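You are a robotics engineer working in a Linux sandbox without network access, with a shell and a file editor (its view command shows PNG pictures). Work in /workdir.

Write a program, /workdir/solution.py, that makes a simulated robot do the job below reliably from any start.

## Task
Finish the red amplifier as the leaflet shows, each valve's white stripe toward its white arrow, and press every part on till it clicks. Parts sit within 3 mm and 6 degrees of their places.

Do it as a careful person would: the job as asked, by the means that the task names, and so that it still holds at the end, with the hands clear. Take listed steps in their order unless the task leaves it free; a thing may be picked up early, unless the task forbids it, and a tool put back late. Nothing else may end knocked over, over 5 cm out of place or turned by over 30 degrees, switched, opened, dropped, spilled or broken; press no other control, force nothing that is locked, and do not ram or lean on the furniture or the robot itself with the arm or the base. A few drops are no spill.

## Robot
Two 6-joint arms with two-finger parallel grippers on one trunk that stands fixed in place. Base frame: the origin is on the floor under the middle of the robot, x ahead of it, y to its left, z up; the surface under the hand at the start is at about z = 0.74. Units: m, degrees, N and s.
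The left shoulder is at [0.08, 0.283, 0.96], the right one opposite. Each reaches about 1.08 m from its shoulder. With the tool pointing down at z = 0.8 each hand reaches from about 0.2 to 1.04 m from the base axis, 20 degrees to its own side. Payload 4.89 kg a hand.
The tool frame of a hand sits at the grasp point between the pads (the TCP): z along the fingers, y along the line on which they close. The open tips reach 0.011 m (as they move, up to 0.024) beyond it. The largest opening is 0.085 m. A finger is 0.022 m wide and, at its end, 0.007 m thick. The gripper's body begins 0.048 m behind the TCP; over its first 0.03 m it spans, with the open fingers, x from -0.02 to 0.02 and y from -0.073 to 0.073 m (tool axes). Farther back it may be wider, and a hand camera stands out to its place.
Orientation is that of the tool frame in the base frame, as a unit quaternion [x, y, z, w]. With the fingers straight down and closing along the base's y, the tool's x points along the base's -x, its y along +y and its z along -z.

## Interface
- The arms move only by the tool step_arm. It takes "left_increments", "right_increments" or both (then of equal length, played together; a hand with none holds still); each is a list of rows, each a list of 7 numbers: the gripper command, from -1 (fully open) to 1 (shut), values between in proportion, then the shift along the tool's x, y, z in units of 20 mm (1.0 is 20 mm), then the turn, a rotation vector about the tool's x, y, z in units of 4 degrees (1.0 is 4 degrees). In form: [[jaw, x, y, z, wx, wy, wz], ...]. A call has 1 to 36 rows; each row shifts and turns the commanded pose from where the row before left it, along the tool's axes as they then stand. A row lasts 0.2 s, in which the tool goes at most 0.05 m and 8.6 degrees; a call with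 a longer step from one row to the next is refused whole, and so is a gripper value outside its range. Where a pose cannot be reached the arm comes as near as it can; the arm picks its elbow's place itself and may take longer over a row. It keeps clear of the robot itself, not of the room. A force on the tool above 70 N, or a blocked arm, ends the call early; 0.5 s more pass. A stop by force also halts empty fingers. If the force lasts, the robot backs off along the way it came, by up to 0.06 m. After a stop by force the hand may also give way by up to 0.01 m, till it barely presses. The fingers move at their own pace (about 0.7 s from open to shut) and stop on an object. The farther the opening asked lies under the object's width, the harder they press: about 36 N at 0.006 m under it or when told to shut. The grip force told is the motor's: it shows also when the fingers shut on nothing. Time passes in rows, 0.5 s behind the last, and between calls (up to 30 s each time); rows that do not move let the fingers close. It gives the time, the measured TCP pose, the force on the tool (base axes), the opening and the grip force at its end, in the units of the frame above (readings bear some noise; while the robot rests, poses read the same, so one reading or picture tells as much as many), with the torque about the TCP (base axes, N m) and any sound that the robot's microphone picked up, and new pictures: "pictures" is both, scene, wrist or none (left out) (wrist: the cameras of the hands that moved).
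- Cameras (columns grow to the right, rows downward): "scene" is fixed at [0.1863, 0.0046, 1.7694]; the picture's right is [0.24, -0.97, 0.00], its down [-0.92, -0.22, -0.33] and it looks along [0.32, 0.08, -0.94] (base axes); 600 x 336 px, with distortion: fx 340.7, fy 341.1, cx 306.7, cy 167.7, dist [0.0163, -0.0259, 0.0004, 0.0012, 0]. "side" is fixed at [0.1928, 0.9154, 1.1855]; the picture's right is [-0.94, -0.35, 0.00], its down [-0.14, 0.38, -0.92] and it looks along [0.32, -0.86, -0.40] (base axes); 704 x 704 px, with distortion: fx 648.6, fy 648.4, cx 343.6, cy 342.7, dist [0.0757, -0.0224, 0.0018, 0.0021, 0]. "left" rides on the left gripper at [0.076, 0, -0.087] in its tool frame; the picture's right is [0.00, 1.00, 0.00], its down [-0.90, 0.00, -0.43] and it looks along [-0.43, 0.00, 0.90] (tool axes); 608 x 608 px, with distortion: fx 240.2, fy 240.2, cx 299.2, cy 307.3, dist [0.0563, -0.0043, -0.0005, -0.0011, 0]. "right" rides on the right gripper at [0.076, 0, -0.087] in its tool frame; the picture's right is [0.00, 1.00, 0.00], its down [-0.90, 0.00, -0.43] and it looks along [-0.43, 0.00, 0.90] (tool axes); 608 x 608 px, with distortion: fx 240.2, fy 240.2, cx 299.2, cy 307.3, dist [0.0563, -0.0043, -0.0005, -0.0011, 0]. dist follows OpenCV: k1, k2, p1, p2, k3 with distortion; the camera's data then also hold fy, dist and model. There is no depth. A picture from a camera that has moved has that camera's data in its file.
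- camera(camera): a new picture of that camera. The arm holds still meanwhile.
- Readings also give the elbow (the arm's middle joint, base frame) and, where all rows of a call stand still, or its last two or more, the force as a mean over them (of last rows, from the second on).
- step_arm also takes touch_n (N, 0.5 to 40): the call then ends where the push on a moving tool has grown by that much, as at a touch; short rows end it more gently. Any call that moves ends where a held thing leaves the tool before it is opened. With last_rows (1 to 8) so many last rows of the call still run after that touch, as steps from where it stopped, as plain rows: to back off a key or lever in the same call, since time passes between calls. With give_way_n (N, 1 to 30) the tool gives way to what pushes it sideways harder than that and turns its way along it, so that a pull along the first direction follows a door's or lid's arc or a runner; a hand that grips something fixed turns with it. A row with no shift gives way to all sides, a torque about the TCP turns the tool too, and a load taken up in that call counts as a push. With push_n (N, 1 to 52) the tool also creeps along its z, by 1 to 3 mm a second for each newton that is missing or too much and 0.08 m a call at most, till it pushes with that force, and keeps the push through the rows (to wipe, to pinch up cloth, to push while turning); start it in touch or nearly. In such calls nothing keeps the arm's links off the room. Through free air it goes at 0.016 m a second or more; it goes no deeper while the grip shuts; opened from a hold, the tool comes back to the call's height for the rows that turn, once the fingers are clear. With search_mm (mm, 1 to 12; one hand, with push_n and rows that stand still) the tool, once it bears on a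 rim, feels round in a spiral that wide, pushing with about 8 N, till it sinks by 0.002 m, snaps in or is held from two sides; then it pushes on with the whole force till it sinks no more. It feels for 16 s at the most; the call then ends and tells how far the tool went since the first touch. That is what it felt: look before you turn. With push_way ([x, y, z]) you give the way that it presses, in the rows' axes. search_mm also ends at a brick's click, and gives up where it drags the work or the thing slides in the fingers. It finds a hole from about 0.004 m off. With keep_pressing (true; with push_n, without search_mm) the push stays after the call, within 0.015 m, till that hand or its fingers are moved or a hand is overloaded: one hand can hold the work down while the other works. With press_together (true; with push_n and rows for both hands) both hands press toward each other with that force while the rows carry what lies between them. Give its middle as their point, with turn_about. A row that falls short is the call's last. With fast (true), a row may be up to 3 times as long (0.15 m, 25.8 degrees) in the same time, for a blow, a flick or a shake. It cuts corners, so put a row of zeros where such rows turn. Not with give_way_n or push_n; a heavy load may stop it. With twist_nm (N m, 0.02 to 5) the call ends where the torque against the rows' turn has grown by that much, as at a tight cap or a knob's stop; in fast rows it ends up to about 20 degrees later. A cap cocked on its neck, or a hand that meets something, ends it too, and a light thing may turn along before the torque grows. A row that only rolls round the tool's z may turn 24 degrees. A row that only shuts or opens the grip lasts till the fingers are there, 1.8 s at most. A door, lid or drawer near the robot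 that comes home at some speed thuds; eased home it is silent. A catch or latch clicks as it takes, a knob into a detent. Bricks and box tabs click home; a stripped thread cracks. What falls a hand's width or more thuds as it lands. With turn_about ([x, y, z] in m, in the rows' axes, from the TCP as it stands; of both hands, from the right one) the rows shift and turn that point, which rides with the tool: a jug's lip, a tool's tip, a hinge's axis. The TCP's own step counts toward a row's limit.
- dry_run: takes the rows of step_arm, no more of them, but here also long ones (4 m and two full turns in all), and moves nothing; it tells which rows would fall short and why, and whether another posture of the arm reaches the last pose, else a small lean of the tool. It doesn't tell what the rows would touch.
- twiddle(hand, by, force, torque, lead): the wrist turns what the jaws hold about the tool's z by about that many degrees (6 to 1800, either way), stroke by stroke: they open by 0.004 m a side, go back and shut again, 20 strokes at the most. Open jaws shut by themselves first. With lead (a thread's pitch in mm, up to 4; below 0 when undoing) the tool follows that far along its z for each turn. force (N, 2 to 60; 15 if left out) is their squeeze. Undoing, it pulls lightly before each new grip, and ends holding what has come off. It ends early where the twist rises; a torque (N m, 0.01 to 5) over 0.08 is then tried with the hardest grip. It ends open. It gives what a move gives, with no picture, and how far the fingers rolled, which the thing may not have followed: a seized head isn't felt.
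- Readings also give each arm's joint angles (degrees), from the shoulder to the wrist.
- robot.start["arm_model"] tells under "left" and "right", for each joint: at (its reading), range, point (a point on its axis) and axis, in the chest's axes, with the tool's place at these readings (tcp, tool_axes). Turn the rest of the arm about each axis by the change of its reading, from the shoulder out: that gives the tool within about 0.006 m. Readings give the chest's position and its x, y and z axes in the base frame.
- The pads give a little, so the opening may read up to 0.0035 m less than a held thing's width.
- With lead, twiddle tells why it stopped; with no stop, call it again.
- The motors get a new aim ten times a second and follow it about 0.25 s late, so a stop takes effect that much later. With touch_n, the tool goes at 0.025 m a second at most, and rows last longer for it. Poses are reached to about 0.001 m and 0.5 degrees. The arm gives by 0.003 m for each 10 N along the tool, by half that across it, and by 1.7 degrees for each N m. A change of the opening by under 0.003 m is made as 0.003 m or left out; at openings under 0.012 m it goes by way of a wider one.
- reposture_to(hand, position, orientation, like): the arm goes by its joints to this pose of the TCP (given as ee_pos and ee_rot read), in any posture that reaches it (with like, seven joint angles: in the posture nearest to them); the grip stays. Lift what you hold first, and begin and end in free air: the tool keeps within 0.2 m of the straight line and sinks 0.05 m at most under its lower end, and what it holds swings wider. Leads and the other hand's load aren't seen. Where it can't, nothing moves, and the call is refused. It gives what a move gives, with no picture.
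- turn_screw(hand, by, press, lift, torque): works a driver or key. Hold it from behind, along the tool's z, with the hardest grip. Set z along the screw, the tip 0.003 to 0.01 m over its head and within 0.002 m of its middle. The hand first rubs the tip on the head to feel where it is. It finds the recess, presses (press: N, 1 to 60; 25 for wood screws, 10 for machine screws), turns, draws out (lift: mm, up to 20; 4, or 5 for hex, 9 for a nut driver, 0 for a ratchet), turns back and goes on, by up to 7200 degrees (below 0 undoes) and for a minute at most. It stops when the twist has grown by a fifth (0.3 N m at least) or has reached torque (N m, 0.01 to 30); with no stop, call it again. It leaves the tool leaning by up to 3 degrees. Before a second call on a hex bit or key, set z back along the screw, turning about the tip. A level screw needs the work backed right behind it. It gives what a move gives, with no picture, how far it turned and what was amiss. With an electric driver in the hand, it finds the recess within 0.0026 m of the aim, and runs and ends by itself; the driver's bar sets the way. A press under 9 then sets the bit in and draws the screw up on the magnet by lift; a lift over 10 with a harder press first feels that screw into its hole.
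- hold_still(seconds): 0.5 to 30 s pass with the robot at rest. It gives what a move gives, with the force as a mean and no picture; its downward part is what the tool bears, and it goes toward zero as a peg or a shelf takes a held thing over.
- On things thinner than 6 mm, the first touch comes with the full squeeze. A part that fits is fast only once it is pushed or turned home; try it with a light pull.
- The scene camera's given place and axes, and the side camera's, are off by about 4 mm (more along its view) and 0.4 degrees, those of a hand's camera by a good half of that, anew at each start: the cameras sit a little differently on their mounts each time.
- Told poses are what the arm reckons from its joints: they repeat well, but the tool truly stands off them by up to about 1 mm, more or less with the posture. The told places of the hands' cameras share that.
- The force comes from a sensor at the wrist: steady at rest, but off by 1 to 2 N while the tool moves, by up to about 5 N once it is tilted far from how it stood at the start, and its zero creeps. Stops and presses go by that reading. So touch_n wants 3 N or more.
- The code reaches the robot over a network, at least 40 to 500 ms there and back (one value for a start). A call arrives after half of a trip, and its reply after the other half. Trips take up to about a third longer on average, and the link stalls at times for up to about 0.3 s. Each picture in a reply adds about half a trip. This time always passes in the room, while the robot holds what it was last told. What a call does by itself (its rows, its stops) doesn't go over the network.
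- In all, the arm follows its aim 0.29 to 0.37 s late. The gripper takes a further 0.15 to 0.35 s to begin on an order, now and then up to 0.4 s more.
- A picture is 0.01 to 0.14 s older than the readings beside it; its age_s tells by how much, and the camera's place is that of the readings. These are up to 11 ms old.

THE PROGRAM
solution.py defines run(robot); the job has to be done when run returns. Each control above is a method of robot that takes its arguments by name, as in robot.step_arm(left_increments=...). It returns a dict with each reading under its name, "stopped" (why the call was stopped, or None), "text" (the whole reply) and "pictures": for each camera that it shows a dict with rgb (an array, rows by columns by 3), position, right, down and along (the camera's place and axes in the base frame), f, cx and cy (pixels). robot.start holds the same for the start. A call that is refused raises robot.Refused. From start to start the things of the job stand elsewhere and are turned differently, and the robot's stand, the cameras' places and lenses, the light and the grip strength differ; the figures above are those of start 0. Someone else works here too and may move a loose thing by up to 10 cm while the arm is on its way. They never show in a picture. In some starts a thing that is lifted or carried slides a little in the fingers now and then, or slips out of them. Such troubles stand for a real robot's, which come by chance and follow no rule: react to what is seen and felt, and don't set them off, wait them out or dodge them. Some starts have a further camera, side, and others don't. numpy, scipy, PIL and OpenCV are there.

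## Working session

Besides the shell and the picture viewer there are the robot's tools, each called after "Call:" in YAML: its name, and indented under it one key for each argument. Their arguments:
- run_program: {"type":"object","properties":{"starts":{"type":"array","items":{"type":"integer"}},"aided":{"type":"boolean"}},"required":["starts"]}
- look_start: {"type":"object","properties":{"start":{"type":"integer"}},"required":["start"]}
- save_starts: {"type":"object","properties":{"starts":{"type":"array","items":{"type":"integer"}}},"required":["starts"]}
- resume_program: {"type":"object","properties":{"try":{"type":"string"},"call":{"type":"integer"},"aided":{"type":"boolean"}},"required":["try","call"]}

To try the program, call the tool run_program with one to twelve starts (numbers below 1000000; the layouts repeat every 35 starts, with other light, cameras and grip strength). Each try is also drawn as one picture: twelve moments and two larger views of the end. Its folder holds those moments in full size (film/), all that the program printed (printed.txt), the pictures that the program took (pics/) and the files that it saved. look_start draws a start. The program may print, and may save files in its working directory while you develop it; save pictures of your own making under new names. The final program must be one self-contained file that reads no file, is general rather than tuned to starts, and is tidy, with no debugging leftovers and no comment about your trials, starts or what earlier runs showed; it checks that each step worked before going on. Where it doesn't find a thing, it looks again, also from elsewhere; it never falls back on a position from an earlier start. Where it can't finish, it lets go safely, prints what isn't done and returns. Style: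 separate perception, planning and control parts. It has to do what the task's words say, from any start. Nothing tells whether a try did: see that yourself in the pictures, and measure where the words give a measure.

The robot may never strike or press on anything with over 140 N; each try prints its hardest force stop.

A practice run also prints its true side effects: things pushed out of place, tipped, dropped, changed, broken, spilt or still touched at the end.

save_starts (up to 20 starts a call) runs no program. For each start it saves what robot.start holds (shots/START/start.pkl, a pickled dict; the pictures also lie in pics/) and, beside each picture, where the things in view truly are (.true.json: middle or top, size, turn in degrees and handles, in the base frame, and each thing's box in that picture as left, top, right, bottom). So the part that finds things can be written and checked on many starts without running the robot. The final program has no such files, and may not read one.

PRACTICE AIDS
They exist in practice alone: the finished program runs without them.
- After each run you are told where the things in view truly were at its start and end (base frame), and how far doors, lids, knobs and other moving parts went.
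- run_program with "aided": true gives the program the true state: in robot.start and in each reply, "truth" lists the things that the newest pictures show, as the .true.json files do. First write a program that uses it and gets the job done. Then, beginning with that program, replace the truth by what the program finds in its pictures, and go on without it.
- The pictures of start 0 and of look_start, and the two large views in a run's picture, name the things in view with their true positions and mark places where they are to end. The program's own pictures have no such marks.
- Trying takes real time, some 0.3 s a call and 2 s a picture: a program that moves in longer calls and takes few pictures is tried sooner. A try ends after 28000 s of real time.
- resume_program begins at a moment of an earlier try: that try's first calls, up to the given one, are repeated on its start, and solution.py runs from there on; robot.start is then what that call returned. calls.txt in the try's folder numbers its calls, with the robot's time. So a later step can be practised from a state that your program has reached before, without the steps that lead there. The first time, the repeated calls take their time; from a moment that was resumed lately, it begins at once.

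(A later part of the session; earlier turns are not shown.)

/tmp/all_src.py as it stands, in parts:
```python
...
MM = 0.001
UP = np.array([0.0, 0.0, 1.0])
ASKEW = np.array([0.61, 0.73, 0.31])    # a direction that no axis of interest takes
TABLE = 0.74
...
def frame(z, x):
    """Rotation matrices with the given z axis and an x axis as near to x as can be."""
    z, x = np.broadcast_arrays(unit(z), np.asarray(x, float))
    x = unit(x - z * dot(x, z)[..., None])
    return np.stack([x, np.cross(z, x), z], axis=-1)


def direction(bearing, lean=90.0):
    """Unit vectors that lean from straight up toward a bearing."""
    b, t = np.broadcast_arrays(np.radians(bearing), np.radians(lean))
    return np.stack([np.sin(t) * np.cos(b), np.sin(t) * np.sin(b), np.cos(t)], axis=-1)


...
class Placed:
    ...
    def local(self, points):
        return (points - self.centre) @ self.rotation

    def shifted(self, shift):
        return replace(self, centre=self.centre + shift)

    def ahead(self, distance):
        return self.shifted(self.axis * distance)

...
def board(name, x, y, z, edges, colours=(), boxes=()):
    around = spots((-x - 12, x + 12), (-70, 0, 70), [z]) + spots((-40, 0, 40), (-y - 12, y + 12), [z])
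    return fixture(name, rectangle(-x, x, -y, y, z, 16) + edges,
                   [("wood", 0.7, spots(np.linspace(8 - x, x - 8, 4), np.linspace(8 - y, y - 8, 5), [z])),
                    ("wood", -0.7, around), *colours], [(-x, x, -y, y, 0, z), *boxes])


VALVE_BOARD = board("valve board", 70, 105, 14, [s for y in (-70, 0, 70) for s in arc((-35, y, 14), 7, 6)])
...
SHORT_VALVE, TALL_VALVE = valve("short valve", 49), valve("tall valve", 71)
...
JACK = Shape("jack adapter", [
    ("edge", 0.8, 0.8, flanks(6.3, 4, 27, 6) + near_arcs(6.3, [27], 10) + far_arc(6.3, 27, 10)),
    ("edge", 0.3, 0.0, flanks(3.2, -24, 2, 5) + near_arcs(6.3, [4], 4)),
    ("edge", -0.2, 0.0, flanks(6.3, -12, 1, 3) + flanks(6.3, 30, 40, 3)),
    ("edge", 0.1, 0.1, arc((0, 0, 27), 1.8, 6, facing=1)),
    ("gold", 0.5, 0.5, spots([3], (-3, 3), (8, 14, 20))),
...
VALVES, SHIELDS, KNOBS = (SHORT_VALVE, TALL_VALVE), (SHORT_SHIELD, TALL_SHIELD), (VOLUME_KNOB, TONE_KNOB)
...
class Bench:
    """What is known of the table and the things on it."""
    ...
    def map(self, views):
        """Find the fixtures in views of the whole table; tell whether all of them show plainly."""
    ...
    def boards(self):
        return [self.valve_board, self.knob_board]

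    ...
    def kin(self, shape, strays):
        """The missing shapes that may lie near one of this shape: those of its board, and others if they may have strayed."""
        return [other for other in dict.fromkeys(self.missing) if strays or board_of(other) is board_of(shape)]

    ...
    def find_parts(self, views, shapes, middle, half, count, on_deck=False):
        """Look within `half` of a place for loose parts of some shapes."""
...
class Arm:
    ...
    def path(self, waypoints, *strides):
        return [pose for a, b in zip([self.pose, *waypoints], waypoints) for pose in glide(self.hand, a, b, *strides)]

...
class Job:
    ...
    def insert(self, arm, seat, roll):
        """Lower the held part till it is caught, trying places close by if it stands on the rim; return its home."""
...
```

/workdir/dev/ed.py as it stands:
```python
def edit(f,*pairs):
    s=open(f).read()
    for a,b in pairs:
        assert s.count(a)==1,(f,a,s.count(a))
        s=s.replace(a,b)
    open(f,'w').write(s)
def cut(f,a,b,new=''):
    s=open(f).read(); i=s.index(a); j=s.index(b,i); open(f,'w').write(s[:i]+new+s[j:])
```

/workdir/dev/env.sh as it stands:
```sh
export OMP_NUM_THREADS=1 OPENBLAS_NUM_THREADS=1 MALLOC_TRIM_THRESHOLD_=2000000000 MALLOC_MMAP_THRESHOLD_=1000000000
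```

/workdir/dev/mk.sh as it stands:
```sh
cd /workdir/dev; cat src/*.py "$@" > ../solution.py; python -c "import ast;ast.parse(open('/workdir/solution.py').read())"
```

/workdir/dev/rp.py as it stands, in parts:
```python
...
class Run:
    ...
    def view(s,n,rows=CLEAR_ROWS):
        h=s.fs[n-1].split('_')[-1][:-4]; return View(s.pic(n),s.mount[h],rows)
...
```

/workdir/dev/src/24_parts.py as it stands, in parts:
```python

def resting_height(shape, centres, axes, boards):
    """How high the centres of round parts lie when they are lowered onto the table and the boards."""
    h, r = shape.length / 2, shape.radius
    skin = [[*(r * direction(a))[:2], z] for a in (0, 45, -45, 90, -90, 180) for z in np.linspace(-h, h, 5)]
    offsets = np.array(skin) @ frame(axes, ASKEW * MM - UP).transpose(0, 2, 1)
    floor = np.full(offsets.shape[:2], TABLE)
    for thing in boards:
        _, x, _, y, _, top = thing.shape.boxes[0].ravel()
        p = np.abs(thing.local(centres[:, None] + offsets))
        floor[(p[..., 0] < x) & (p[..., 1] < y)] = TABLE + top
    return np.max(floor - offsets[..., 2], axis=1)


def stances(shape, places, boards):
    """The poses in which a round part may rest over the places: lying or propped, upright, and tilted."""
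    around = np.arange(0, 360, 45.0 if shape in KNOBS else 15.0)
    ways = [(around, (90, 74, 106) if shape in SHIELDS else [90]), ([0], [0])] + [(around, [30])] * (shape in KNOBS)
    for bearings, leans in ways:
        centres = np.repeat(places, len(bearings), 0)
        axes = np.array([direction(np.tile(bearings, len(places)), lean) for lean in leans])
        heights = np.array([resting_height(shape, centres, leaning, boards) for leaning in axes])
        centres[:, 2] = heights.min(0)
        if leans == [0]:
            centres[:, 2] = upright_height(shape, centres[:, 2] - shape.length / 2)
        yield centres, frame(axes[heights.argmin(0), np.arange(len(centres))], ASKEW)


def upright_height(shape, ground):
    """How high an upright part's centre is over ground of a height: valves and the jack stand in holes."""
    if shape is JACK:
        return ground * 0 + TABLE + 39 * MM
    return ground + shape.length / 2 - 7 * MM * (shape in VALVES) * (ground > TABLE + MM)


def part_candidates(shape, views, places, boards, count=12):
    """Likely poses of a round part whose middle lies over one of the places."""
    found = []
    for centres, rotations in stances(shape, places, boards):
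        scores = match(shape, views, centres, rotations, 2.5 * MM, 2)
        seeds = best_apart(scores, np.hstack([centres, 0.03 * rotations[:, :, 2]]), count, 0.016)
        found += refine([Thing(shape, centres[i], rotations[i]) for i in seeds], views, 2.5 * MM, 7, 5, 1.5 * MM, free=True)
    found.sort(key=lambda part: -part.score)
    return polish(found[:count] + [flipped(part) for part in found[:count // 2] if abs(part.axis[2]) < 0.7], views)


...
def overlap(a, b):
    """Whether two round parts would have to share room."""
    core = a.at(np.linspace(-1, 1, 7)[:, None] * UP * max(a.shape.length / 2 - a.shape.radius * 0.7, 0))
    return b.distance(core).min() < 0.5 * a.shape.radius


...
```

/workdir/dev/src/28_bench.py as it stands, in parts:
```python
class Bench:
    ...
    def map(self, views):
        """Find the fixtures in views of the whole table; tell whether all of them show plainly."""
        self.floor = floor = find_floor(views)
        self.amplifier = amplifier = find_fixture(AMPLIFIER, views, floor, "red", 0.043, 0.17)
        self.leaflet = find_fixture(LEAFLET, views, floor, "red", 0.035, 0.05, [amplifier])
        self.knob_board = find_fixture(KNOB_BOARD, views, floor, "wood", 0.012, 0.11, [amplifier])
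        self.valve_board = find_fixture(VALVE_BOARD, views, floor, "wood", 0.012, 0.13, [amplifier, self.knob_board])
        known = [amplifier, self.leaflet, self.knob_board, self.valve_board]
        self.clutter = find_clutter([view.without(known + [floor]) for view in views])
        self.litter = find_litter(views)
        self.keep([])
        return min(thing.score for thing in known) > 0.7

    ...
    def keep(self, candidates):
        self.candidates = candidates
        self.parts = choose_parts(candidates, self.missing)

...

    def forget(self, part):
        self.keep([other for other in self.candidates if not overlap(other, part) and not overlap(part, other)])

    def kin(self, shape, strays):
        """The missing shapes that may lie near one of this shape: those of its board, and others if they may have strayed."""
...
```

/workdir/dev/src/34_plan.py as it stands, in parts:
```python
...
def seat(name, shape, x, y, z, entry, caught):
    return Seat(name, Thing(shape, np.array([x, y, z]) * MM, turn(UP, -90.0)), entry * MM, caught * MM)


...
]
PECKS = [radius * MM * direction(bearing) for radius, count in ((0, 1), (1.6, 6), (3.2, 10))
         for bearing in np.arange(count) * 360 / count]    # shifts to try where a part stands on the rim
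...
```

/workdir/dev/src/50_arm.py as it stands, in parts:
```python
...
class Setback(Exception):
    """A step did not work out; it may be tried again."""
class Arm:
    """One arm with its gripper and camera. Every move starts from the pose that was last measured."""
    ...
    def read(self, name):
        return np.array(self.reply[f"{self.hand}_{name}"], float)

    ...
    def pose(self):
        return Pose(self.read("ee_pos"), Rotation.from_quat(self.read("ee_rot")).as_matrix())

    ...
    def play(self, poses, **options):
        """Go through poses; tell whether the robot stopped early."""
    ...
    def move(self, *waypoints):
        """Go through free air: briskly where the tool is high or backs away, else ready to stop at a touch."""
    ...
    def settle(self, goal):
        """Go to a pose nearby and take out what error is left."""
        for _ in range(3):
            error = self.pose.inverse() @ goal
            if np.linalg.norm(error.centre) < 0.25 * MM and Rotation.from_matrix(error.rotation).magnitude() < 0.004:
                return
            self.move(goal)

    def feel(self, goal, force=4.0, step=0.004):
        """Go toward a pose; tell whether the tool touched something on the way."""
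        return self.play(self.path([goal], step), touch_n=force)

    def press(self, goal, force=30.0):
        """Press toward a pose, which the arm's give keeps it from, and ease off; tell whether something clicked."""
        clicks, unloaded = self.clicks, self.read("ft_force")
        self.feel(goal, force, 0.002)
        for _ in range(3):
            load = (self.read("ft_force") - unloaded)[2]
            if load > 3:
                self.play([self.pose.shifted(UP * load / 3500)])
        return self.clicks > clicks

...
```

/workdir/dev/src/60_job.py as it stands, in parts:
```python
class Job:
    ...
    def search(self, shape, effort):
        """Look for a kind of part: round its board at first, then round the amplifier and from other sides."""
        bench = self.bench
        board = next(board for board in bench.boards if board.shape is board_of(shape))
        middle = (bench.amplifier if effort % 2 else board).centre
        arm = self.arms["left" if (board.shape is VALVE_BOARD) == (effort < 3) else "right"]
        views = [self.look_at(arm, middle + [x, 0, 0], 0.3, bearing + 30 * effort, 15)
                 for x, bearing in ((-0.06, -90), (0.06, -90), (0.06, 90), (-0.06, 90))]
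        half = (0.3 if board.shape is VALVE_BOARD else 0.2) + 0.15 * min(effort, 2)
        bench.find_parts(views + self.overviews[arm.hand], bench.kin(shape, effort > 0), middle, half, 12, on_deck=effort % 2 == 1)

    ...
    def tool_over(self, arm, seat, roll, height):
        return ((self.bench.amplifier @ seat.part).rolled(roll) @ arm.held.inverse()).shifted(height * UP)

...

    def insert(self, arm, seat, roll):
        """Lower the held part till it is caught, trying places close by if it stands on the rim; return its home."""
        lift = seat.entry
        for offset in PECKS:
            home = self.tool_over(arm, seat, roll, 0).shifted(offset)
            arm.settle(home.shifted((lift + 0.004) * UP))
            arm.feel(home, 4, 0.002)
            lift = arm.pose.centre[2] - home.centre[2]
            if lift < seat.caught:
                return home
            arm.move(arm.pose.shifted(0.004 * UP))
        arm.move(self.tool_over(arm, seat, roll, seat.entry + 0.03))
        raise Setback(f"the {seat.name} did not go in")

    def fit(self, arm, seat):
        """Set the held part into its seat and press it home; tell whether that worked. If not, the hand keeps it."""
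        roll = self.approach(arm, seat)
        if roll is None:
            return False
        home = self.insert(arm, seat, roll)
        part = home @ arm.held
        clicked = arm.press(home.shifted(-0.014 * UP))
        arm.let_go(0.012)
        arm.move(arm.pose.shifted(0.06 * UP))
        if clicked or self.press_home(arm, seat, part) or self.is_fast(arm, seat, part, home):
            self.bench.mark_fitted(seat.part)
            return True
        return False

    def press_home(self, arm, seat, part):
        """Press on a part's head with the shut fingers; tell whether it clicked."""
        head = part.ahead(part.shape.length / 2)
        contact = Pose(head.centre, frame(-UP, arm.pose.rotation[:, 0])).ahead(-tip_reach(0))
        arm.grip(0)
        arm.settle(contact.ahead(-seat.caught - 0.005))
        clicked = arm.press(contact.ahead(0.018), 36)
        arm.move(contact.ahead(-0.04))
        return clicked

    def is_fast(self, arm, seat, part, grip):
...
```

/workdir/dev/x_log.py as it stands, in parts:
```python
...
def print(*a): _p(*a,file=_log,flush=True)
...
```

```bash
cd /workdir/dev; cat x_log.py; echo ------; cat x3.py; echo ------; cat x4.py; echo ------; cat sl.py; echo -----; cat rp.py; cat ed.py; ls; ls /workdir; ls /workdir/*/ | head -80
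```

```text
_log=open('log.txt','w'); _p=print
def print(*a): _p(*a,file=_log,flush=True)
np.set_printoptions(precision=4, suppress=True, linewidth=200)
import pickle
------

import time, traceback
TRUTH={}; NPIC=[0]; NCALL=[0]; REC=[]; CLOCK=[0]
TN={'short valve':'short valve','tall valve':'tall valve','short shield':'short valve shield','tall shield':'tall valve shield','volume knob':'volume knob','tone knob':'tone knob','jack adapter':'jack adapter','amplifier':'headphone amplifier'}
SEATED={}
def seated(seen):
    A=seen.get('headphone amplifier') or TRUTH.get('headphone amplifier')
    if not A: return
    A=A[0]; amp=Pose(np.array([*A['centre'][:2],TABLE]),turn(UP,float(A['yaw'])))
    for s in STEPS:
        for t in seen.get(TN[s.part.shape.name],[]):
            e=(amp.local(np.array(t['centre']))-s.part.centre)*1000
            if np.linalg.norm(e)<8: SEATED[s.name]='%.0f,%.0f,%.0f'%tuple(e)+(' yaw%+.0f'%wrap(t['yaw']-A['yaw']) if s.part.shape in VALVES else '')
class Spy:
    def __init__(s,r): s.r=r; s.start=r.start; s.Refused=r.Refused
    def __getattr__(s,k):
        def f(**kw):
            NCALL[0]+=1; x=getattr(s.r,k)(**kw); CLOCK[0]=x.get('time_s') or CLOCK[0]
            if k=='camera':
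                NPIC[0]+=1; seen={}
                for t in x.get('truth') or []: seen.setdefault(t['name'],[]).append(t)
                TRUTH.update(seen); seated(seen)
            if k=='step_arm' and (x.get('heard') or x['stopped'] and kw.get('touch_n',12)>6): print('      ! call',NCALL[0],x.get('heard'),(x['stopped'] or '')[:130])
            return x
        return f
def tr(p):
    T=TRUTH.get(TN[p.shape.name])
    if not T: return ''
    t=min(T,key=lambda t:np.linalg.norm(t['centre']-p.centre)); e=(p.centre-t['centre'])*1000
    if p.shape is AMPLIFIER: return 'err %s %.1f'%(e[:2].round(1),wrap(bearing_of(p.rotation[:,0])-t['yaw']))
    return 'err %s tilt %s yaw %s'%(e.round(1),t['tilt'],t['yaw'])
def ds(x):
    if isinstance(x,Thing): return '%s %s %s %.2f'%(x.shape.name,(x.centre*1000).round(1),x.axis.round(2),x.score)
    if isinstance(x,Arm): return x.hand
    if isinstance(x,Grasp): return 'grasp w%.0f o%.0f m%.1f %s axis %s'%(x.width*1000,x.opening*1000,x.merit,'firm' if x.firm else 'LOOSE',x.pose.axis.round(2))
    if isinstance(x,(Seat,Shape)): return x.name
    return str(x)
def hook(cls,name,after):
    f=getattr(cls,name)
    def g(self,*a,**k):
        c=NCALL[0]; r=f(self,*a,**k); print('  [%d-%d p%d t%.0f] %s'%(c,NCALL[0],NPIC[0],CLOCK[0],name),after(self,r,*a)); return r
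    setattr(cls,name,g)
hook(Job,'map_table',lambda j,r:' '.join('%.2f'%t.score for t in j.bench.fixtures[:2]+j.bench.boards)+' '+tr(j.bench.amplifier))
hook(Job,'calibrate',lambda j,r,a:'%s %s %s'%(a.hand,(a.mount*[1e3,1e3,1e3,57,57,57]).round(1),tr(j.bench.amplifier)))
hook(Job,'search',lambda j,r,s,e:'%s %d '%(s.name,e)+' | '.join('%s %.2f'%(p.shape.name,p.score) for p in j.bench.parts))
hook(Job,'look_closely',lambda j,r,a,g,d:'%s %s %s'%(a.hand,ds(r) if r else 'NOT '+ds(g),tr(r or g)))
hook(Job,'pick',lambda j,r,a,p:'%s %s width %.1f'%(a.hand,ds(r),a.width*1000))
hook(Job,'put_down',lambda j,r,a:ds(j.bench.laid))
hook(Job,'hand_over',lambda j,r,a:'%s %s'%(ds(r),r and ds(r.held)))
hook(Job,'inspect',lambda j,r,a:'%s %s x%.0f %s'%(a.hand,ds(a.held),bearing_of(a.held.rotation[:,0]),tr(a.pose@a.held)))
hook(Job,'check_amplifier',lambda j,r,a,v,d:'%s %.2f %s'%(r,j.bench.amplifier.score,tr(j.bench.amplifier)))
hook(Job,'follow_amplifier',lambda j,r,a:tr(j.bench.amplifier))
hook(Job,'press_home',lambda j,r,*a:r)
hook(Job,'is_fast',lambda j,r,a,*b:'%s %s'%(r,a.read('ft_force')))
hook(Job,'fit',lambda j,r,a,s:'%s %s'%(r,s.name))
hook(Job,'recover',lambda j,r:'')
_feel=Arm.feel
def feel(s,goal,force=4.0,step=0.004):
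    r=_feel(s,goal,force,step)
    if step<0.003 or r: print('      feel',force,r,((s.pose.centre-goal.centre)*1000).round(1),s.read('ft_force').round(0))
    return r
Arm.feel=feel
_look=Arm.look
def look(s,*a):
    v=_look(s,*a); v.info=dict(n=NPIC[0],hand=s.hand,mount=s.mount.copy()); return v
Arm.look=look
_fih=fit_in_hand
def fit_in_hand(held,views):
    told=[(v.told,v.info) for v in views]; r=_fih(held,views)
    REC.append(dict(kind='hand',prior=(held.shape.name,held.centre,held.rotation),out=(r.shape.name,r.centre,r.rotation),views=told,truth=dict(TRUTH)))
    pickle.dump(REC,open('rec.pkl','wb')); return r
_hu=head_up
_cd=centre_on_disc
def centre_on_disc(k,v):
    r=_cd(k,v); print('      disc %.1f -> %.1f'%(k.centre[0]*1000,r.centre[0]*1000)); return r
def head_up(k,v):
    print('      holes %.2f %.2f'%(hole_contrast(k,v),hole_contrast(flipped(k),v))); return _hu(k,v)
_run=run
def run(robot):
    t=time.time()
    try: _run(Spy(robot))
    except Exception: print(traceback.format_exc())
    Spy(robot).camera(camera='scene'); print('SEATED %d'%len(SEATED),' | '.join('%s'%SEATED.get(s.name,'-') for s in STEPS))
    print('END real %.0f cpu %.0f sim %.0f calls %d pics %d'%(time.time()-t,time.process_time(),CLOCK[0],NCALL[0],NPIC[0]))
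------

def run(robot):
    arm=Arm(robot,'right'); arm.opening=0
    def show(tag): print(tag,((arm.pose.centre-home.centre)*1000).round(1),arm.read('ft_force').round(1),arm.reply.get('heard'),(arm.reply.get('stopped') or '')[:20])
    home=arm.pose.shifted(-0.044*UP)
    for dx,dy in [(0,0),(.6,0),(-.6,0),(0,.6),(0,-.6),(-.6,-.6),(.6,-.6),(.6,.6),(-.6,.6)]:
        h=home.shifted([dx*MM,dy*MM,0]); arm.settle(h.shifted(0.033*UP)); arm.feel(h.shifted(0.02*UP),4,0.001); show('peck %s %s'%(dx,dy)); arm.move(arm.pose.shifted(0.008*UP))
    arm.settle(home.shifted(0.033*UP)); arm.feel(home.shifted(0.02*UP),4,0.001); show('peck')
    for f in (4,6,8,10,12):
        arm.play([arm.pose]*8,push_n=f); show('push %d'%f)
        if arm.pose.centre[2]-home.centre[2]<0.023: break
    arm.move(home.shifted(0.036*UP))
    for dx,dy in [(0,0),(2,1),(-2.5,0)]:
        h=home.shifted([dx*MM,dy*MM,0]); arm.settle(h.shifted(0.033*UP)); arm.feel(h.shifted(0.02*UP),4,0.001); show('peck %s %s'%(dx,dy))
        arm.play([arm.pose]*2,push_n=8,search_mm=4); show('search'); print(arm.reply['text'][-420:]); 
        if arm.clicks: break
        arm.move(home.shifted(0.036*UP))
------
# the unusual lines of run logs
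import sys,re,glob
for d in sys.argv[1:]:
  for f in sorted(glob.glob(f'/workdir/runs/{d}*/log.txt')):
    print('==',f.split('/')[-2]); L=open(f).read().splitlines(); pecks=0; maps=0; srch=0
    for l in L:
        show=False
        if 'feel 4 ' in l: pecks+=1; last=l; continue
        if '] fit ' in l or 'put_down' in l:
            if pecks>1: print('      pecks',pecks)
            pecks=0; show='put_down' in l or 'False' in l
        elif 'map_table' in l: maps+=1; show=maps>2 or min(map(float,re.findall(r' (-?\d\.\d\d)',l)[:4]))<0.8
        elif 'calibrate' in l: show=False
        elif '] search' in l: srch+=1; show=srch>2
        elif 'look_closely' in l:
            e=re.search(r'(-?\d\.\d\d) err \[([^\]]*)\]',l); show='NOT' in l or not e or float(e[1])<0.3 or max(abs(float(x)) for x in e[2].split())>2
        elif '] pick' in l: show='LOOSE' in l or float(re.search(r' m(-?[\d.]+)',l)[1])<8
        elif '] inspect' in l:
            e=re.search(r'err \[([^\]]*)\]',l); show=not e or max(abs(float(x)) for x in e[1].split())>2.5 or ('valve' in l and 1<float(re.search(r'(-?[\d.]+) x-?\d+',l)[1])<6)
        elif 'hand_over' in l: show='None' in l
        elif 'check_amp' in l:
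            show='False' in l or float(l.split('True')[1].split()[0])<0.5
        elif 'snap' in l or 'feel 30' in l or 'is fitted' in l: show=False
        elif ' disc ' in l: a,b=map(float,l.split()[1::2]); show=abs(a-b)>1
        elif 'holes' in l: a,b=map(float,l.split()[1:]); show=abs(a-b)<0.15
        else: show=True
        if show: print(re.sub(r'\s+',' ',l).replace('[ ','[')[:170])
-----
from lib import *
import json,re
class Run:
    def __init__(s,d):
        s.d='/workdir/runs/'+d; s.fs=sorted((f for f in glob.glob(s.d+'/pics/*.png') if '/000_' not in f),key=lambda f:int(os.path.basename(f).split('_')[0]))
        s.log=open(s.d+'/log.txt').read(); s.mount={}
        for h,m in re.findall(r'calibrate (\w+) \[([^\]]*)\]',s.log): s.mount[h]=np.array(m.split(),float)/[1e3,1e3,1e3,57,57,57]
    def pic(s,n):
        f=s.fs[n-1]; p=json.load(open(f[:-4]+'.json')); p['rgb']=cv2.imread(f)[...,::-1].copy(); return p
    def view(s,n,rows=CLEAR_ROWS):
        h=s.fs[n-1].split('_')[-1][:-4]; return View(s.pic(n),s.mount[h],rows)
    def bench(s,ns=(11,12,13,14)):
        b=Bench(); b.map([s.view(n) for n in ns]); return b
    def rec(s): return pickle.load(open(s.d+'/rec.pkl','rb'))
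def d(p): return '%s %s %s %.2f'%(p.shape.name,(p.centre*1000).round(0),p.axis.round(2),p.score)
def edit(f,*pairs):
    s=open(f).read()
    for a,b in pairs:
        assert s.count(a)==1,(f,a,s.count(a))
        s=s.replace(a,b)
    open(f,'w').write(s)
def cut(f,a,b,new=''):
    s=open(f).read(); i=s.index(a); j=s.index(b,i); open(f,'w').write(s[:i]+new+s[j:])
ac.py
base0.py
base1.py
calib.pkl
cams.py
coarse.pkl
d1.py
ds.py
e1.py
e2.py
e3.py
e4.py
e5.py
e6.py
e7.py
ed.py
env.sh
fA.pkl
feat.py
feat0.pkl
feat1.pkl
feat2.pkl
fit.py
fix.pkl
fix0.pkl
geo.py
hs.py
lib.py
mine.py
mined0.pkl
mk.sh
mont.py
next
parts0.py
partsA.py
parts_new.py
parts_old.py
patch.pkl
patch0.pkl
pk.py
rp.py
sl.py
src
src_bak1
src_old
t1.py
t10.py
t11.py
t12.py
t13.py
t14.py
t15.py
t16.py
t17.py
t18.py
t19.py
t2.py
t20.py
t21.py
t22.py
t23.py
t3.py
t30.py
t31.py
t32.py
t33.py
t34.py
t35.py
t36.py
t37.py
t38.py
t39.py
t4.py
t40.py
t41.py
t42.py
t43.py
t44.py
t45.py
t46.py
t47.py
t48.py
t5.py
t6.py
t7.py
t8.py
t9.py
tr0.log
tr1.log
tr1.py
tr2.log
tr2.py
true.pkl
true0.pkl
x1.py
x2.py
x3.py
x4.py
x5.py
x_data.py
x_log.py
dev
pics
runs
shots
solution.py
start0
summ.py
/workdir/dev/:
ac.py
base0.py
base1.py
calib.pkl
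cams.py
coarse.pkl
d1.py
ds.py
e1.py
e2.py
e3.py
e4.py
e5.py
e6.py
e7.py
ed.py
env.sh
fA.pkl
feat.py
feat0.pkl
feat1.pkl
feat2.pkl
fit.py
fix.pkl
fix0.pkl
geo.py
hs.py
lib.py
mine.py
mined0.pkl
mk.sh
mont.py
next
parts0.py
partsA.py
parts_new.py
parts_old.py
patch.pkl
patch0.pkl
pk.py
rp.py
sl.py
src
src_bak1
src_old
t1.py
t10.py
t11.py
t12.py
t13.py
t14.py
t15.py
t16.py
t17.py
t18.py
t19.py
t2.py
t20.py
t21.py
t22.py
t23.py
t3.py
t30.py
t31.py
t32.py
t33.py
t34.py
t35.py
t36.py
t37.py
t38.py
t39.py
t4.py
t40.py
t41.py
t42.py
t43.py
t44.py
t45.py
```

View /workdir/start0/pics/000_side.png

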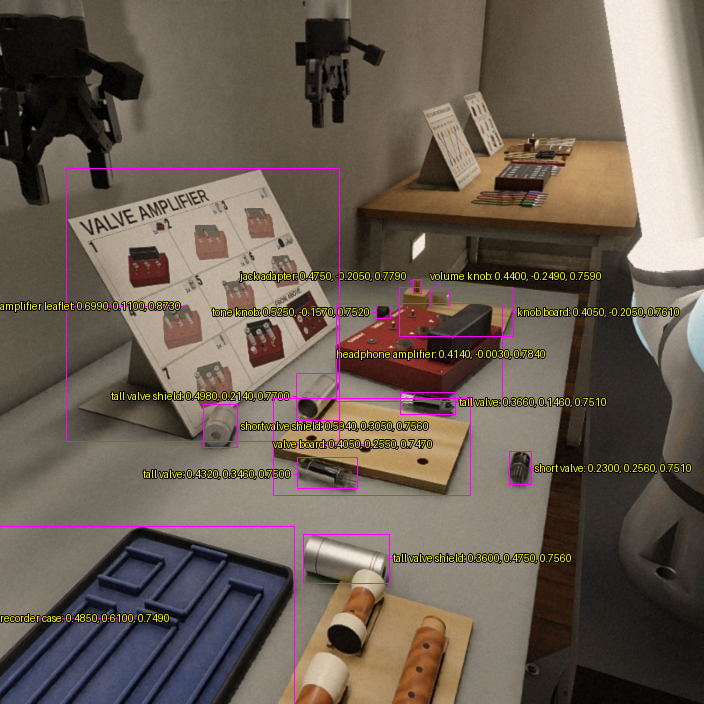

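```bash
cd /workdir/dev; . ./env.sh; cat lib.py; ls /workdir/runs | tail -20; head -20 /workdir/runs/026_start6/log.txt; free -m; df -h /workdir | tail -1
```

```text
import glob
_src=''.join(open(f).read() for f in sorted(glob.glob('/workdir/dev/src/*.py')))
open('/tmp/all_src.py','w').write(_src)
exec(compile(_src,'/tmp/all_src.py','exec'))
from ds import *
import time
def bgr(v): return np.ascontiguousarray(np.clip(v.rgb[...,::-1],0,255).astype(np.uint8))
def show_field(f):
    h=(np.degrees(np.arctan2(f[...,1],f[...,0]))%360/2).astype(np.uint8); m=np.clip(np.hypot(f[...,0],f[...,1])*255,0,255).astype(np.uint8)
    return cv2.cvtColor(np.dstack([h,h*0+170,m]),cv2.COLOR_HSV2BGR)
CAL=pickle.load(open('/workdir/dev/calib.pkl','rb'))
def views(n,M,hand,prefix): return [View(picture(m),CAL[n,m['hand']][2]) for m in sel(M,hand,prefix)]
def plane(v,o,ex,ey,w,h,res):
    u=np.arange(-w/2,w/2+1e-9,res); t=np.arange(h/2,-h/2-1e-9,-res)
    px=v.project(np.asarray(o)+u[None,:,None]*ex+t[:,None,None]*ey); m=px.real.astype('f4'),px.imag.astype('f4')
    return cv2.remap(v.rgb[...,::-1].copy(),*m,cv2.INTER_CUBIC),cv2.remap(v.valid,*m,cv2.INTER_LINEAR)
def fixtures(n): return [Thing(s,*p) for s,p in zip((AMPLIFIER,LEAFLET,VALVE_BOARD,KNOB_BOARD),pickle.load(open('/workdir/dev/fix.pkl','rb'))[n])]
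TN={'short valve':SHORT_VALVE,'tall valve':TALL_VALVE,'short valve shield':SHORT_SHIELD,'tall valve shield':TALL_SHIELD,'volume knob':VOLUME_KNOB,'tone knob':TONE_KNOB,'jack adapter':JACK}
def draw(im,v,t,col=(0,255,0),k=1):
    R=frame(t.axis,v.eye-t.centre+1e-6) if t.shape.radius else t.rotation
    s=t.shape.cues['edge']; e=(v.eye-t.centre)@R; s=s[(s[:,6]*e[2]>=s[:,2]*s[:,6])&(s[:,7]>0)]
    for p in v.project(t.centre+s[:,:3]@R.T): cv2.circle(im,(int(p.real*k*16+(k-1)*8),int(p.imag*k*16+(k-1)*8)),12,col,-1,cv2.LINE_AA,4)
SH={s.name:s for s in KIT}
def patches(n):
    out=[]
    for d in pickle.load(open('/workdir/dev/patch.pkl','rb'))[n]:
        p=Patch.__new__(Patch); p.__dict__=d; out.append(p)
    return out
022_start3
022_start6
022_start8
022_start9
023_start9
024_start9
025_start9
026_start0
026_start11
026_start17
026_start18
026_start23
026_start25
026_start26
026_start31
026_start32
026_start34
026_start6
026_start9
027_start23
  [0-16 p4 t20] map_table 1.03 1.40 1.06 1.48 err [ 1.5 -2.5] 0.2
  [16-27 p7 t49] calibrate left [-0.6  0.6 -1.1 -0.1  0.1  0. ] err [-0.   0.2] 0.2
  [27-38 p10 t70] calibrate right [ 1.3  0.6 -4.7 -0.3 -0.  -0. ] err [ 0.5 -0.1] 0.2
  [38-54 p14 t94] map_table 1.15 1.27 1.16 1.53 err [ 0.8 -0.1] 0.4
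  [54-68 p18 t123] search short valve 0 tall valve 0.88 | tall valve 0.86 | short valve 0.57 | tall shield 0.56 | short shield 0.55 | tall shield 0.52
  [68-78 p21 t145] look_closely left short valve [439.8 186.3 769. ] [-0.    0.01  1.  ] 0.77 err [-0.2  0.3 -2. ] tilt 0 yaw -108.0
  [78-90 p21 t195] pick left grasp w21 o37 m14.7 firm axis [ 0.   -0.01 -1.  ] width 20.8
      disc -1.0 -> -0.5
  [90-103 p25 t227] inspect left short valve [-0.5  0.  28.6] [-0.  0. -1.] 7.04 x-59 err [-0.4  0.2 -0.4] tilt 46 yaw 51.0
  [107-108 p26 t250] check_amplifier True 0.75 err [-0.   0.6] 0.2
  [110-111 p27 t257] check_amplifier True 0.72 err [0.  0.3] 0.2
      feel 4 True [ 0.4 -0.7  1.3] [-1.  1.  0.]
      ! call 116 snap stopped in row 8 (left hand): the force on the tool changed by as much as was asked; the commanded pose now lies on the row's line
      feel 30.0 True [ 0.1 -0.3 13.1] [-0.  0. -1.]
      ! call 123 None stopped in row 15 (left hand): the force on the tool changed by as much as was asked; the commanded pose now lies on the row's lin
      feel 36 True [ 0.6 -0.1 17.4] [-1.  1.  2.]
  [118-125 p27 t290] press_home False
  [125-131 p27 t304] is_fast True [-1.   0.3  0.1]
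  [103-131 p27 t304] fit True short valve
The short valve is fitted.
               total        used        free      shared  buff/cache   available
Mem:            3984         322        3700          13         171        3662
Swap:              0           0           0
/dev/vda        252G  4.4G   77G   6% /
```

```bash
cd /workdir/dev; . ./env.sh; cp -r src src_bak2; python - <<'E'
from ed import *
cut('src/24_parts.py','def resting_height','def stances','''def resting_height(shape, centres, axes, boards):
    """How high the centres of round parts lie when they are lowered onto the table and the boards."""
    rotations, heights = frame(axes, ASKEW * MM - UP), np.zeros(len(centres))
    for angle, along in product((0, 45, -45, 90, -90, 180), np.linspace(-0.5, 0.5, 5)):
        offsets = rotations @ (shape.radius * direction(angle) + along * shape.length * UP)
        ground = np.full(len(centres), TABLE)
        for thing in boards:
            _, x, _, y, _, top = thing.shape.boxes[0].ravel()
            p = np.abs(thing.local(centres + offsets))
            ground[(p[:, 0] < x) & (p[:, 1] < y)] = TABLE + top
        heights = np.maximum(heights, ground - offsets[:, 2])
    return heights


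''')
E
python mem.py; python - <<'E'
import sys; sys.path.insert(0,'/workdir/dev')
from rp import *
import tracemalloc
r=Run('026_start6'); ov=[r.view(n) for n in (11,12,13,14)]
tracemalloc.start()
b=Bench(); b.map(ov); print([x>>20 for x in tracemalloc.get_traced_memory()]); tracemalloc.reset_peak()
vs=[r.view(n) for n in (15,16,17,18)]
v,g=b.find_parts(vs+ov[:2], b.kin(SHORT_VALVE,False), b.valve_board.centre,0.3,12)
print([x>>20 for x in tracemalloc.get_traced_memory()])
print(list(v[0].layers), sum(l.nbytes for l in v[0].layers.values())>>20, v[0].rgb.dtype, list(ov[0].layers))
E
```

```text
start 92 92 1.3
map 209 209 8.7
search 440 440 34.5
['tall valve [317. 199. 751.] [0.47 0.88 0.  ] 0.87', 'short valve [440. 187. 770.] [-0.01 -0.04  1.  ] 0.58', 'tall shield [397. 214. 770.] [ 0.56  0.83 -0.  ] 0.56', 'short shield [432. 137. 771.] [-0.31  0.95  0.  ] 0.54', 'tall shield [361. 114. 770.] [-0.97 -0.23 -0.01] 0.51', 'tall valve [402.  63. 753.] [ 1.   -0.04  0.  ] 0.40']
search wide 462 462 88.2
['tall valve [317. 199. 751.] [ 0.47  0.88 -0.  ] 0.87', 'tall valve [402.  66. 751.] [ 0.99 -0.13  0.02] 0.85', 'short valve [440. 187. 770.] [-0.02 -0.03  1.  ] 0.60', 'short shield [432. 137. 771.] [-0.31  0.95 -0.  ] 0.56', 'tall shield [397. 214. 770.] [ 0.56  0.83 -0.01] 0.55', 'tall shield [361. 114. 770.] [-0.97 -0.23 -0.01] 0.51', 'tone knob [ 858. -284.  756.] [-0.67 -0.65  0.35] 0.25', 'volume knob [ 443. -173.  797.] [-0.01 -0.49  0.87] 0.23', 'jack adapter [ 258. -144.  747.] [-0.8   0.54 -0.28] 0.08']
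[83, 93]
[285, 304]
['slope', 'seen', 'edge', ('blurred', 'edge', 1.0), 'busy', ('blurred', 'edge', np.float64(2.5)), 'bright line', ('blurred', 'bright line', np.float64(2.5)), 'dark line', ('blurred', 'dark line', np.float64(2.5)), 'dark', 'stark', 'white', 'tinted', ('blurred', 'edge', np.float64(1.6)), ('blurred', 'bright line', np.float64(1.6)), ('blurred', 'dark line', np.float64(1.6)), ('blurred', 'bright line', np.float64(1.0)), ('blurred', 'dark line', np.float64(1.0)), ('blurred', 'edge', np.float64(0.6)), ('blurred', 'bright line', np.float64(0.6)), ('blurred', 'dark line', np.float64(0.6)), 'pale'] 33 float32 ['seen', 'brown', 'pale', 'red', 'slope', 'edge', ('blurred', 'edge', np.float64(4.0)), ('blurred', 'edge', np.float64(2.5)), ('blurred', 'edge', np.float64(1.6)), ('blurred', 'edge', np.float64(1.0)), ('blurred', 'edge', np.float64(0.6)), 'wood', 'gold', 'busy', 'tinted']
```

```bash
cd /workdir/dev; . ./env.sh; cat pk.py; python pk.py 02; grep -n -A14 "inspect .* shield" /workdir/runs/026_start6/log.txt | grep -v "! call" | cut -c1-150 | sed -n 1,70p
```

```text
import glob,re,sys,collections
D=collections.defaultdict(list)
for pat in sys.argv[1:]:
  for f in sorted(glob.glob(f'/workdir/runs/{pat}*/log.txt')):
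    z=[]; on=False
    for l in open(f):
        if 'check_amp' in l: z=[]; on=True
        m=re.search(r'feel 4 (\w+) \[([^\]]*)\]',l)
        if m and on: z.append(m[2].split()[2]+('' if m[1]=='True' else 'f'))
        if 'feel 30' in l: on=False
        m=re.match(r'The (?:first |second |left |right )?(.*) is fitted',l)
        if m: D[m[1]].append('/'.join(z))
for k,v in D.items(): print(k,' '.join(v))
short valve 0.9 2. 5.1 4.6 2.1 1.4 4.8 0.8 1. 0.6 1.3
tall valve 1.3 0.6 1.5 1.5 7.1/0.7f 0.6 0.7 0.7 0.9 7./9.8/10.1/7.5/4.3 1.4 1.2 1.3f 0.6 0.7 0.7 2.1 1.4 1.1 0.9 1. 4.9
short shield 1.4f 1.8 1.3 1.1f 0.8 1.3f 1.3 1.3f 1.2 1.4 8.8/10.8/9.2/10.4/3.3
tall shield -0.1f 0.4 2.3f 5.1 1.2 1.2 1.2 0.9 5.2 9.9/11.2/11.3/10.4/0.9f 1.9 1.6 0.3f -0.4 1.3 0.5f 1.3 1.4f 1.4 1.6f 11./12.1/11.4/9.2/8.4/3.4 1.9f
volume knob 0.5 8.5 9.1 0.7f 7.4 1.2 2.3 1.2 1.7 1.f 8.5
tone knob 7.7 8.4 3.3 7.3 6.8 1.7 1.3f 7.2 8.3 -0.3f 7.7
jack adapter 18.6 18.9 19. 18.6 26.6/19.1 19.2 18.9 18.4 19. 18.6
61:  [384-398 p66 t1039] inspect left short shield [12.3  0.  16. ] [1. 0. 0.] 0.20 x90 err [0.5 0.  0.4] tilt 45 yaw 71.0
62-  [398-414 p66 t1074] hand_over right short shield [ 0.3  0.1 26.8] [-0. -0. -1.] 0.20
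63:  [414-427 p70 t1102] inspect right short shield [ 0.9  0.  26.8] [ 0.  0. -1.] 0.38 x90 err [-0.  -0.3  0. ] tilt 45 yaw -10.0
64-  [431-432 p71 t1115] check_amplifier True 0.76 err [0.4 0.1] 0.3
65-  [434-435 p72 t1122] check_amplifier True 0.72 err [ 0.4 -0. ] 0.3
66-      feel 4 True [-0.4  0.6  8.8] [1. 0. 0.]
67-      feel 4 True [-0.6  0.1 10.8] [0. 0. 0.]
68-      feel 4 True [-0.4 -0.8  9.2] [ 1. -0. -0.]
69-      feel 4 True [ 0.5  0.3 10.4] [0. 0. 0.]
70-      feel 4 True [ 0.  -0.2  3.3] [1. 0. 0.]
72-      feel 30.0 True [ 0.8 -0.  13.5] [ 0. -0.  0.]
73-  [427-462 p72 t1174] fit True short shield
74-The short shield is fitted.
75-  [462-474 p75 t1209] look_closely left tall shield [360.8 114.9 770. ] [-0.98 -0.22  0.  ] 0.76 err [-0.2  0.9  0. ] tilt 91 yaw 105.0
76-  [474-486 p75 t1250] pick left grasp w32 o48 m17.7 firm axis [ 0. -0. -1.] width 31.4
77:  [486-500 p79 t1284] inspect left tall shield [ 5.2  0.  15. ] [1. 0. 0.] 0.35 x90 err [ 0.1  0.2 -0.5] tilt 45 yaw 111.0
78-  [500-516 p79 t1318] hand_over right tall shield [-1.   0.1 35.7] [-0. -0. -1.] 0.35
79:  [516-529 p83 t1345] inspect right tall shield [-1.2  0.  36.2] [-0.  0. -1.] 0.29 x90 err [ 0.2  0.6 -0.5] tilt 45 yaw 11.0
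80-  [533-534 p84 t1358] check_amplifier True 0.74 err [ 0.6 -0.4] 0.2
81-  [536-537 p85 t1364] check_amplifier True 0.55 err [ 0.6 -0.4] 0.3
82-      feel 4 True [ 0.3  0.2 10.2] [0. 0. 0.]
83-      feel 4 True [ 0.2 -0.1 10.9] [0. 0. 1.]
84-      feel 4 True [-1.  -0.3  8.2] [ 0. -0.  0.]
85-      feel 4 False [-0.  -0.3 -0.4] [ 0. -0.  1.]
87-      feel 30.0 True [-0.2 -0.5 12.7] [ 1. -2.  1.]
89-      feel 36 True [ 1.2 -0.1 17.5] [0. 0. 2.]
90-  [559-565 p85 t1422] press_home False
91-  [565-570 p85 t1436] is_fast False [0.1 0.4 0. ]
92-  [529-570 p85 t1436] fit False left tall shield
93-  [572-573 p86 t1441] check_amplifier True 0.77 err [0.5 0.2] 0.3
--
107:  [632-646 p94 t1601] inspect left tall shield [ 4.2  0.  15. ] [ 1.  0. -0.] 0.34 x90 err [-0.6  0.4  0.4] tilt 45 yaw 111.0
108-  [646-662 p94 t1633] hand_over right tall shield [ 0.6  0.2 36.2] [-0.01 -0.   -1.  ] 0.34
109:  [662-675 p98 t1661] inspect right tall shield [ 0.6  0.  36.7] [-0.01  0.   -1.  ] 0.33 x90 err [ 0.3 -0.1 -0.5] tilt 45 yaw 11.0
110-  [679-680 p99 t1674] check_amplifier True 0.77 err [0.5 0. ] 0.2
111-  [682-683 p100 t1679] check_amplifier True 0.66 err [ 0.4 -0.1] 0.2
112-      feel 4 False [ 0.  -0.4  1.9] [-1.  0.  1.]
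114-      feel 30.0 True [-0.1 -0.1 13.5] [-3. -1.  1.]
115-  [675-691 p100 t1702] fit True left tall shield
116-The left tall shield is fitted.
117-  [691-704 p104 t1722] search volume knob 0 volume knob 0.64 | tone knob 0.53 | jack adapter 0.52
118-  [704-716 p107 t1764] look_closely left volume knob [ 353.9 -368.3  759. ] [0. 0. 1.] 0.73 err [-0.1  0.7  0. ] tilt 0 yaw 59.0
119-  [716-731 p107 t1799] pick right grasp w34 o50 m13.4 firm axis [ 0.  0. -1.] width 33.6
120-      holes -0.01 0.25
121-  [731-745 p112 t1833] inspect right volume knob [-0.3  0.  19.8] [-0.01  0.   -1.  ] 0.18 x90 err [ 0.2 -0.5 -0.6] tilt 45 yaw -77.0
122-  [749-750 p113 t1844] check_amplifier True 0.77 err [ 0.3 -0.1] 0.2
123-  [752-753 p114 t1852] check_amplifier True 0.67 err [ 0.3 -0.2] 0.2
```

```bash
cat /workdir/runs/027_start23/log.txt 2>/dev/null | cut -c1-500 | tail -30; cat /workdir/runs/027_start23/printed.txt | cut -c1-500 | tail -30
```

```text
peck -0.6 0.6 [ 0.2  0.3 25.5] [ 0.3 -1.9 -0.7] None stopped in row 10 (r
peck [ 0.1  0.3 19.6] [-0.2 -1.7  1.1] None 
push 4 [ 0.   0.3 18.3] [-0.1 -1.1  2.4] None 
peck 0 0 [ 0.2  0.2 20.1] [-0.1 -1.4  0.1] None 
search [ 0.2  0.4 11.2] [-0.4 -1.4  0.7] None stopped in row 2 (ri
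, 114.0, 136.1, 90.6, 99.3]
right_elbow: [0.1949, -0.334, 1.3539]
right joints allow a turn about the tool's z of: [70.0, -270.0]
the right tool went since the first touch: [0.0, 0.0002, -0.0061]
chest position: [0.0, 0.0, 0.9599]
chest axes: [[1.0, 0.0, 0.0], [0.0, 1.0, 0.0], [0.0, 0.0, 1.0]]
stopped in row 2 (right hand): it sank and bears again, or is held from two sides; the commanded pose is now the measured one
peck 2 1 [ 1.7  1.1 29. ] [ 0.1 -1.2 -0.1] None stopped in row 7 (ri
search [ 0.5  0.3 10.8] [-0.8 -1.4  0.3] None stopped in row 2 (ri
13.9, 136.0, 90.6, 99.3]
right_elbow: [0.196, -0.334, 1.3529]
right joints allow a turn about the tool's z of: [70.0, -270.0]
the right tool went since the first touch: [-0.0004, -0.0001, -0.015]
chest position: [0.0, 0.0, 0.9599]
chest axes: [[1.0, 0.0, 0.0], [0.0, 1.0, 0.0], [0.0, 0.0, 1.0]]
stopped in row 2 (right hand): it sank and bears again, or is held from two sides; the commanded pose is now the measured one
peck -2.5 0 [-2.3 -0.3 28.1] [ 1.1 -0.5 -0.1] None stopped in row 9 (ri
search [-0.1  1.4 10.7] [ 0.  -0.9  1.2] None stopped in row 2 (ri
 113.3, 135.0, 91.4, 99.7]
right_elbow: [0.1967, -0.332, 1.353]
right joints allow a turn about the tool's z of: [70.0, -270.0]
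the right tool went since the first touch: [0.0013, 0.001, -0.0149]
chest position: [0.0, 0.0, 0.9599]
chest axes: [[1.0, 0.0, 0.0], [0.0, 1.0, 0.0], [0.0, 0.0, 1.0]]
stopped in row 2 (right hand): it sank and bears again, or is held from two sides; the commanded pose is now the measured one
```

```bash
cd /workdir/dev; . ./env.sh; python - <<'E'
from ed import *
cut('src/24_parts.py','def upright_height','def part_candidates','''def upright_height(shape, ground):
    """How high an upright part's centre is over ground of a height: on a board, valves and the jack stand in holes."""
    sunk = 7 * MM if shape in VALVES else -2 * MM if shape is JACK else 0
    return ground + shape.length / 2 - sunk * (ground > TABLE + MM)


''')
edit('src/28_bench.py',('''        self.keep([])
        return min''','''        self.keep([self.laid] if self.laid else [])
        return min'''),
('''    def forget(self, part):
''','''    def forget(self, part):
        if self.laid and overlap(part, self.laid):
            self.laid = None
'''))
edit('src/34_plan.py',('''((0, 1), (1.6, 6), (3.2, 10))''','''((0, 1), (1.6, 3), (3.2, 5))'''))
edit('src/50_arm.py',('''    def press(self, goal''','''    def seek(self):
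        """Feel round in a spiral, with a light push, till the held part sinks past the rim on which it stands."""
        self.play([self.pose] * 2, push_n=8, search_mm=4)

    def press(self, goal'''))
cut('src/60_job.py','    def insert(','    def fit(','''    def insert(self, arm, seat, roll):
        """Lower the held part till it is caught, feeling round for the way in if need be; return the tool's home."""
        lift = seat.entry
        for offset in PECKS:
            home = self.tool_over(arm, seat, roll, 0).shifted(offset)
            arm.settle(home.shifted((lift + 0.004) * UP))
            arm.feel(home, 4, 0.002)
            if arm.pose.centre[2] - home.centre[2] > seat.caught:
                arm.seek()
                home = home.shifted((arm.pose.centre - home.centre) * [1, 1, 0])
            lift = arm.pose.centre[2] - home.centre[2]
            if lift < seat.caught:
                return home
            arm.move(arm.pose.shifted(0.004 * UP))
        arm.move(self.tool_over(arm, seat, roll, seat.entry + 0.03))
        raise Setback(f"the {seat.name} did not go in")

''')
edit('src/60_job.py',('''half = (0.3 if board.shape is VALVE_BOARD else 0.2) + 0.15 * min(effort, 2)''','''half = 0.55 if effort else 0.3 if board.shape is VALVE_BOARD else 0.2'''))
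edit('x3.py',('''_look=Arm.look
''','''_seek=Arm.seek
def seek(s):
    p=s.pose; _seek(s); print('      seek',((s.pose.centre-p.centre)*1000).round(1),s.read('ft_force').round(0),(s.reply['stopped'] or '')[25:100])
Arm.seek=seek
_look=Arm.look
'''),("if k=='step_arm' and (x.get('heard') or x['stopped'] and kw.get('touch_n',12)>6):","if k=='step_arm' and (x.get('heard') or x['stopped'] and kw.get('touch_n',12)>6 and 'search_mm' not in kw):"))
E
grep -n "clicks" src/*.py; sh mk.sh x_log.py x3.py
```

```text
src/50_arm.py:22:        self.clicks = 0
src/50_arm.py:51:            self.clicks += any(sound in str(self.reply.get("heard")) for sound in ("snap", "click"))
src/50_arm.py:111:        clicks, unloaded = self.clicks, self.read("ft_force")
src/50_arm.py:117:        return self.clicks > clicks
src/60_job.py:331:        """Fit a part on the first of some like seats on which it clicks; return that seat, or None."""
```

```bash
cd /workdir/dev; . ./env.sh; python - <<'E'
from ed import *
edit('src/50_arm.py',('        self.clicks = 0\n','        self.clicked = False\n'),
('self.clicks += any(','self.clicked |= any('),
('''and ease off; tell whether something clicked."""
        clicks, unloaded = self.clicks, self.read("ft_force")''','''and ease off."""
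        unloaded = self.read("ft_force")'''),
('''        return self.clicks > clicks
''',''))
edit('src/60_job.py',('''        home = self.insert(arm, seat, roll)
''','''        arm.clicked = False
        home = self.insert(arm, seat, roll)
'''),('''        clicked = arm.press(home.shifted(-0.014 * UP))''','''        arm.press(home.shifted(-0.014 * UP))'''),
('if clicked or self.press_home','if arm.clicked or self.press_home'),
('        clicked = arm.press(contact.ahead(0.018), 36)','        arm.press(contact.ahead(0.018), 36)'),
('        return clicked\n','        return arm.clicked\n'))
E
sh mk.sh x_log.py x3.py
```

```text
(no output)
```

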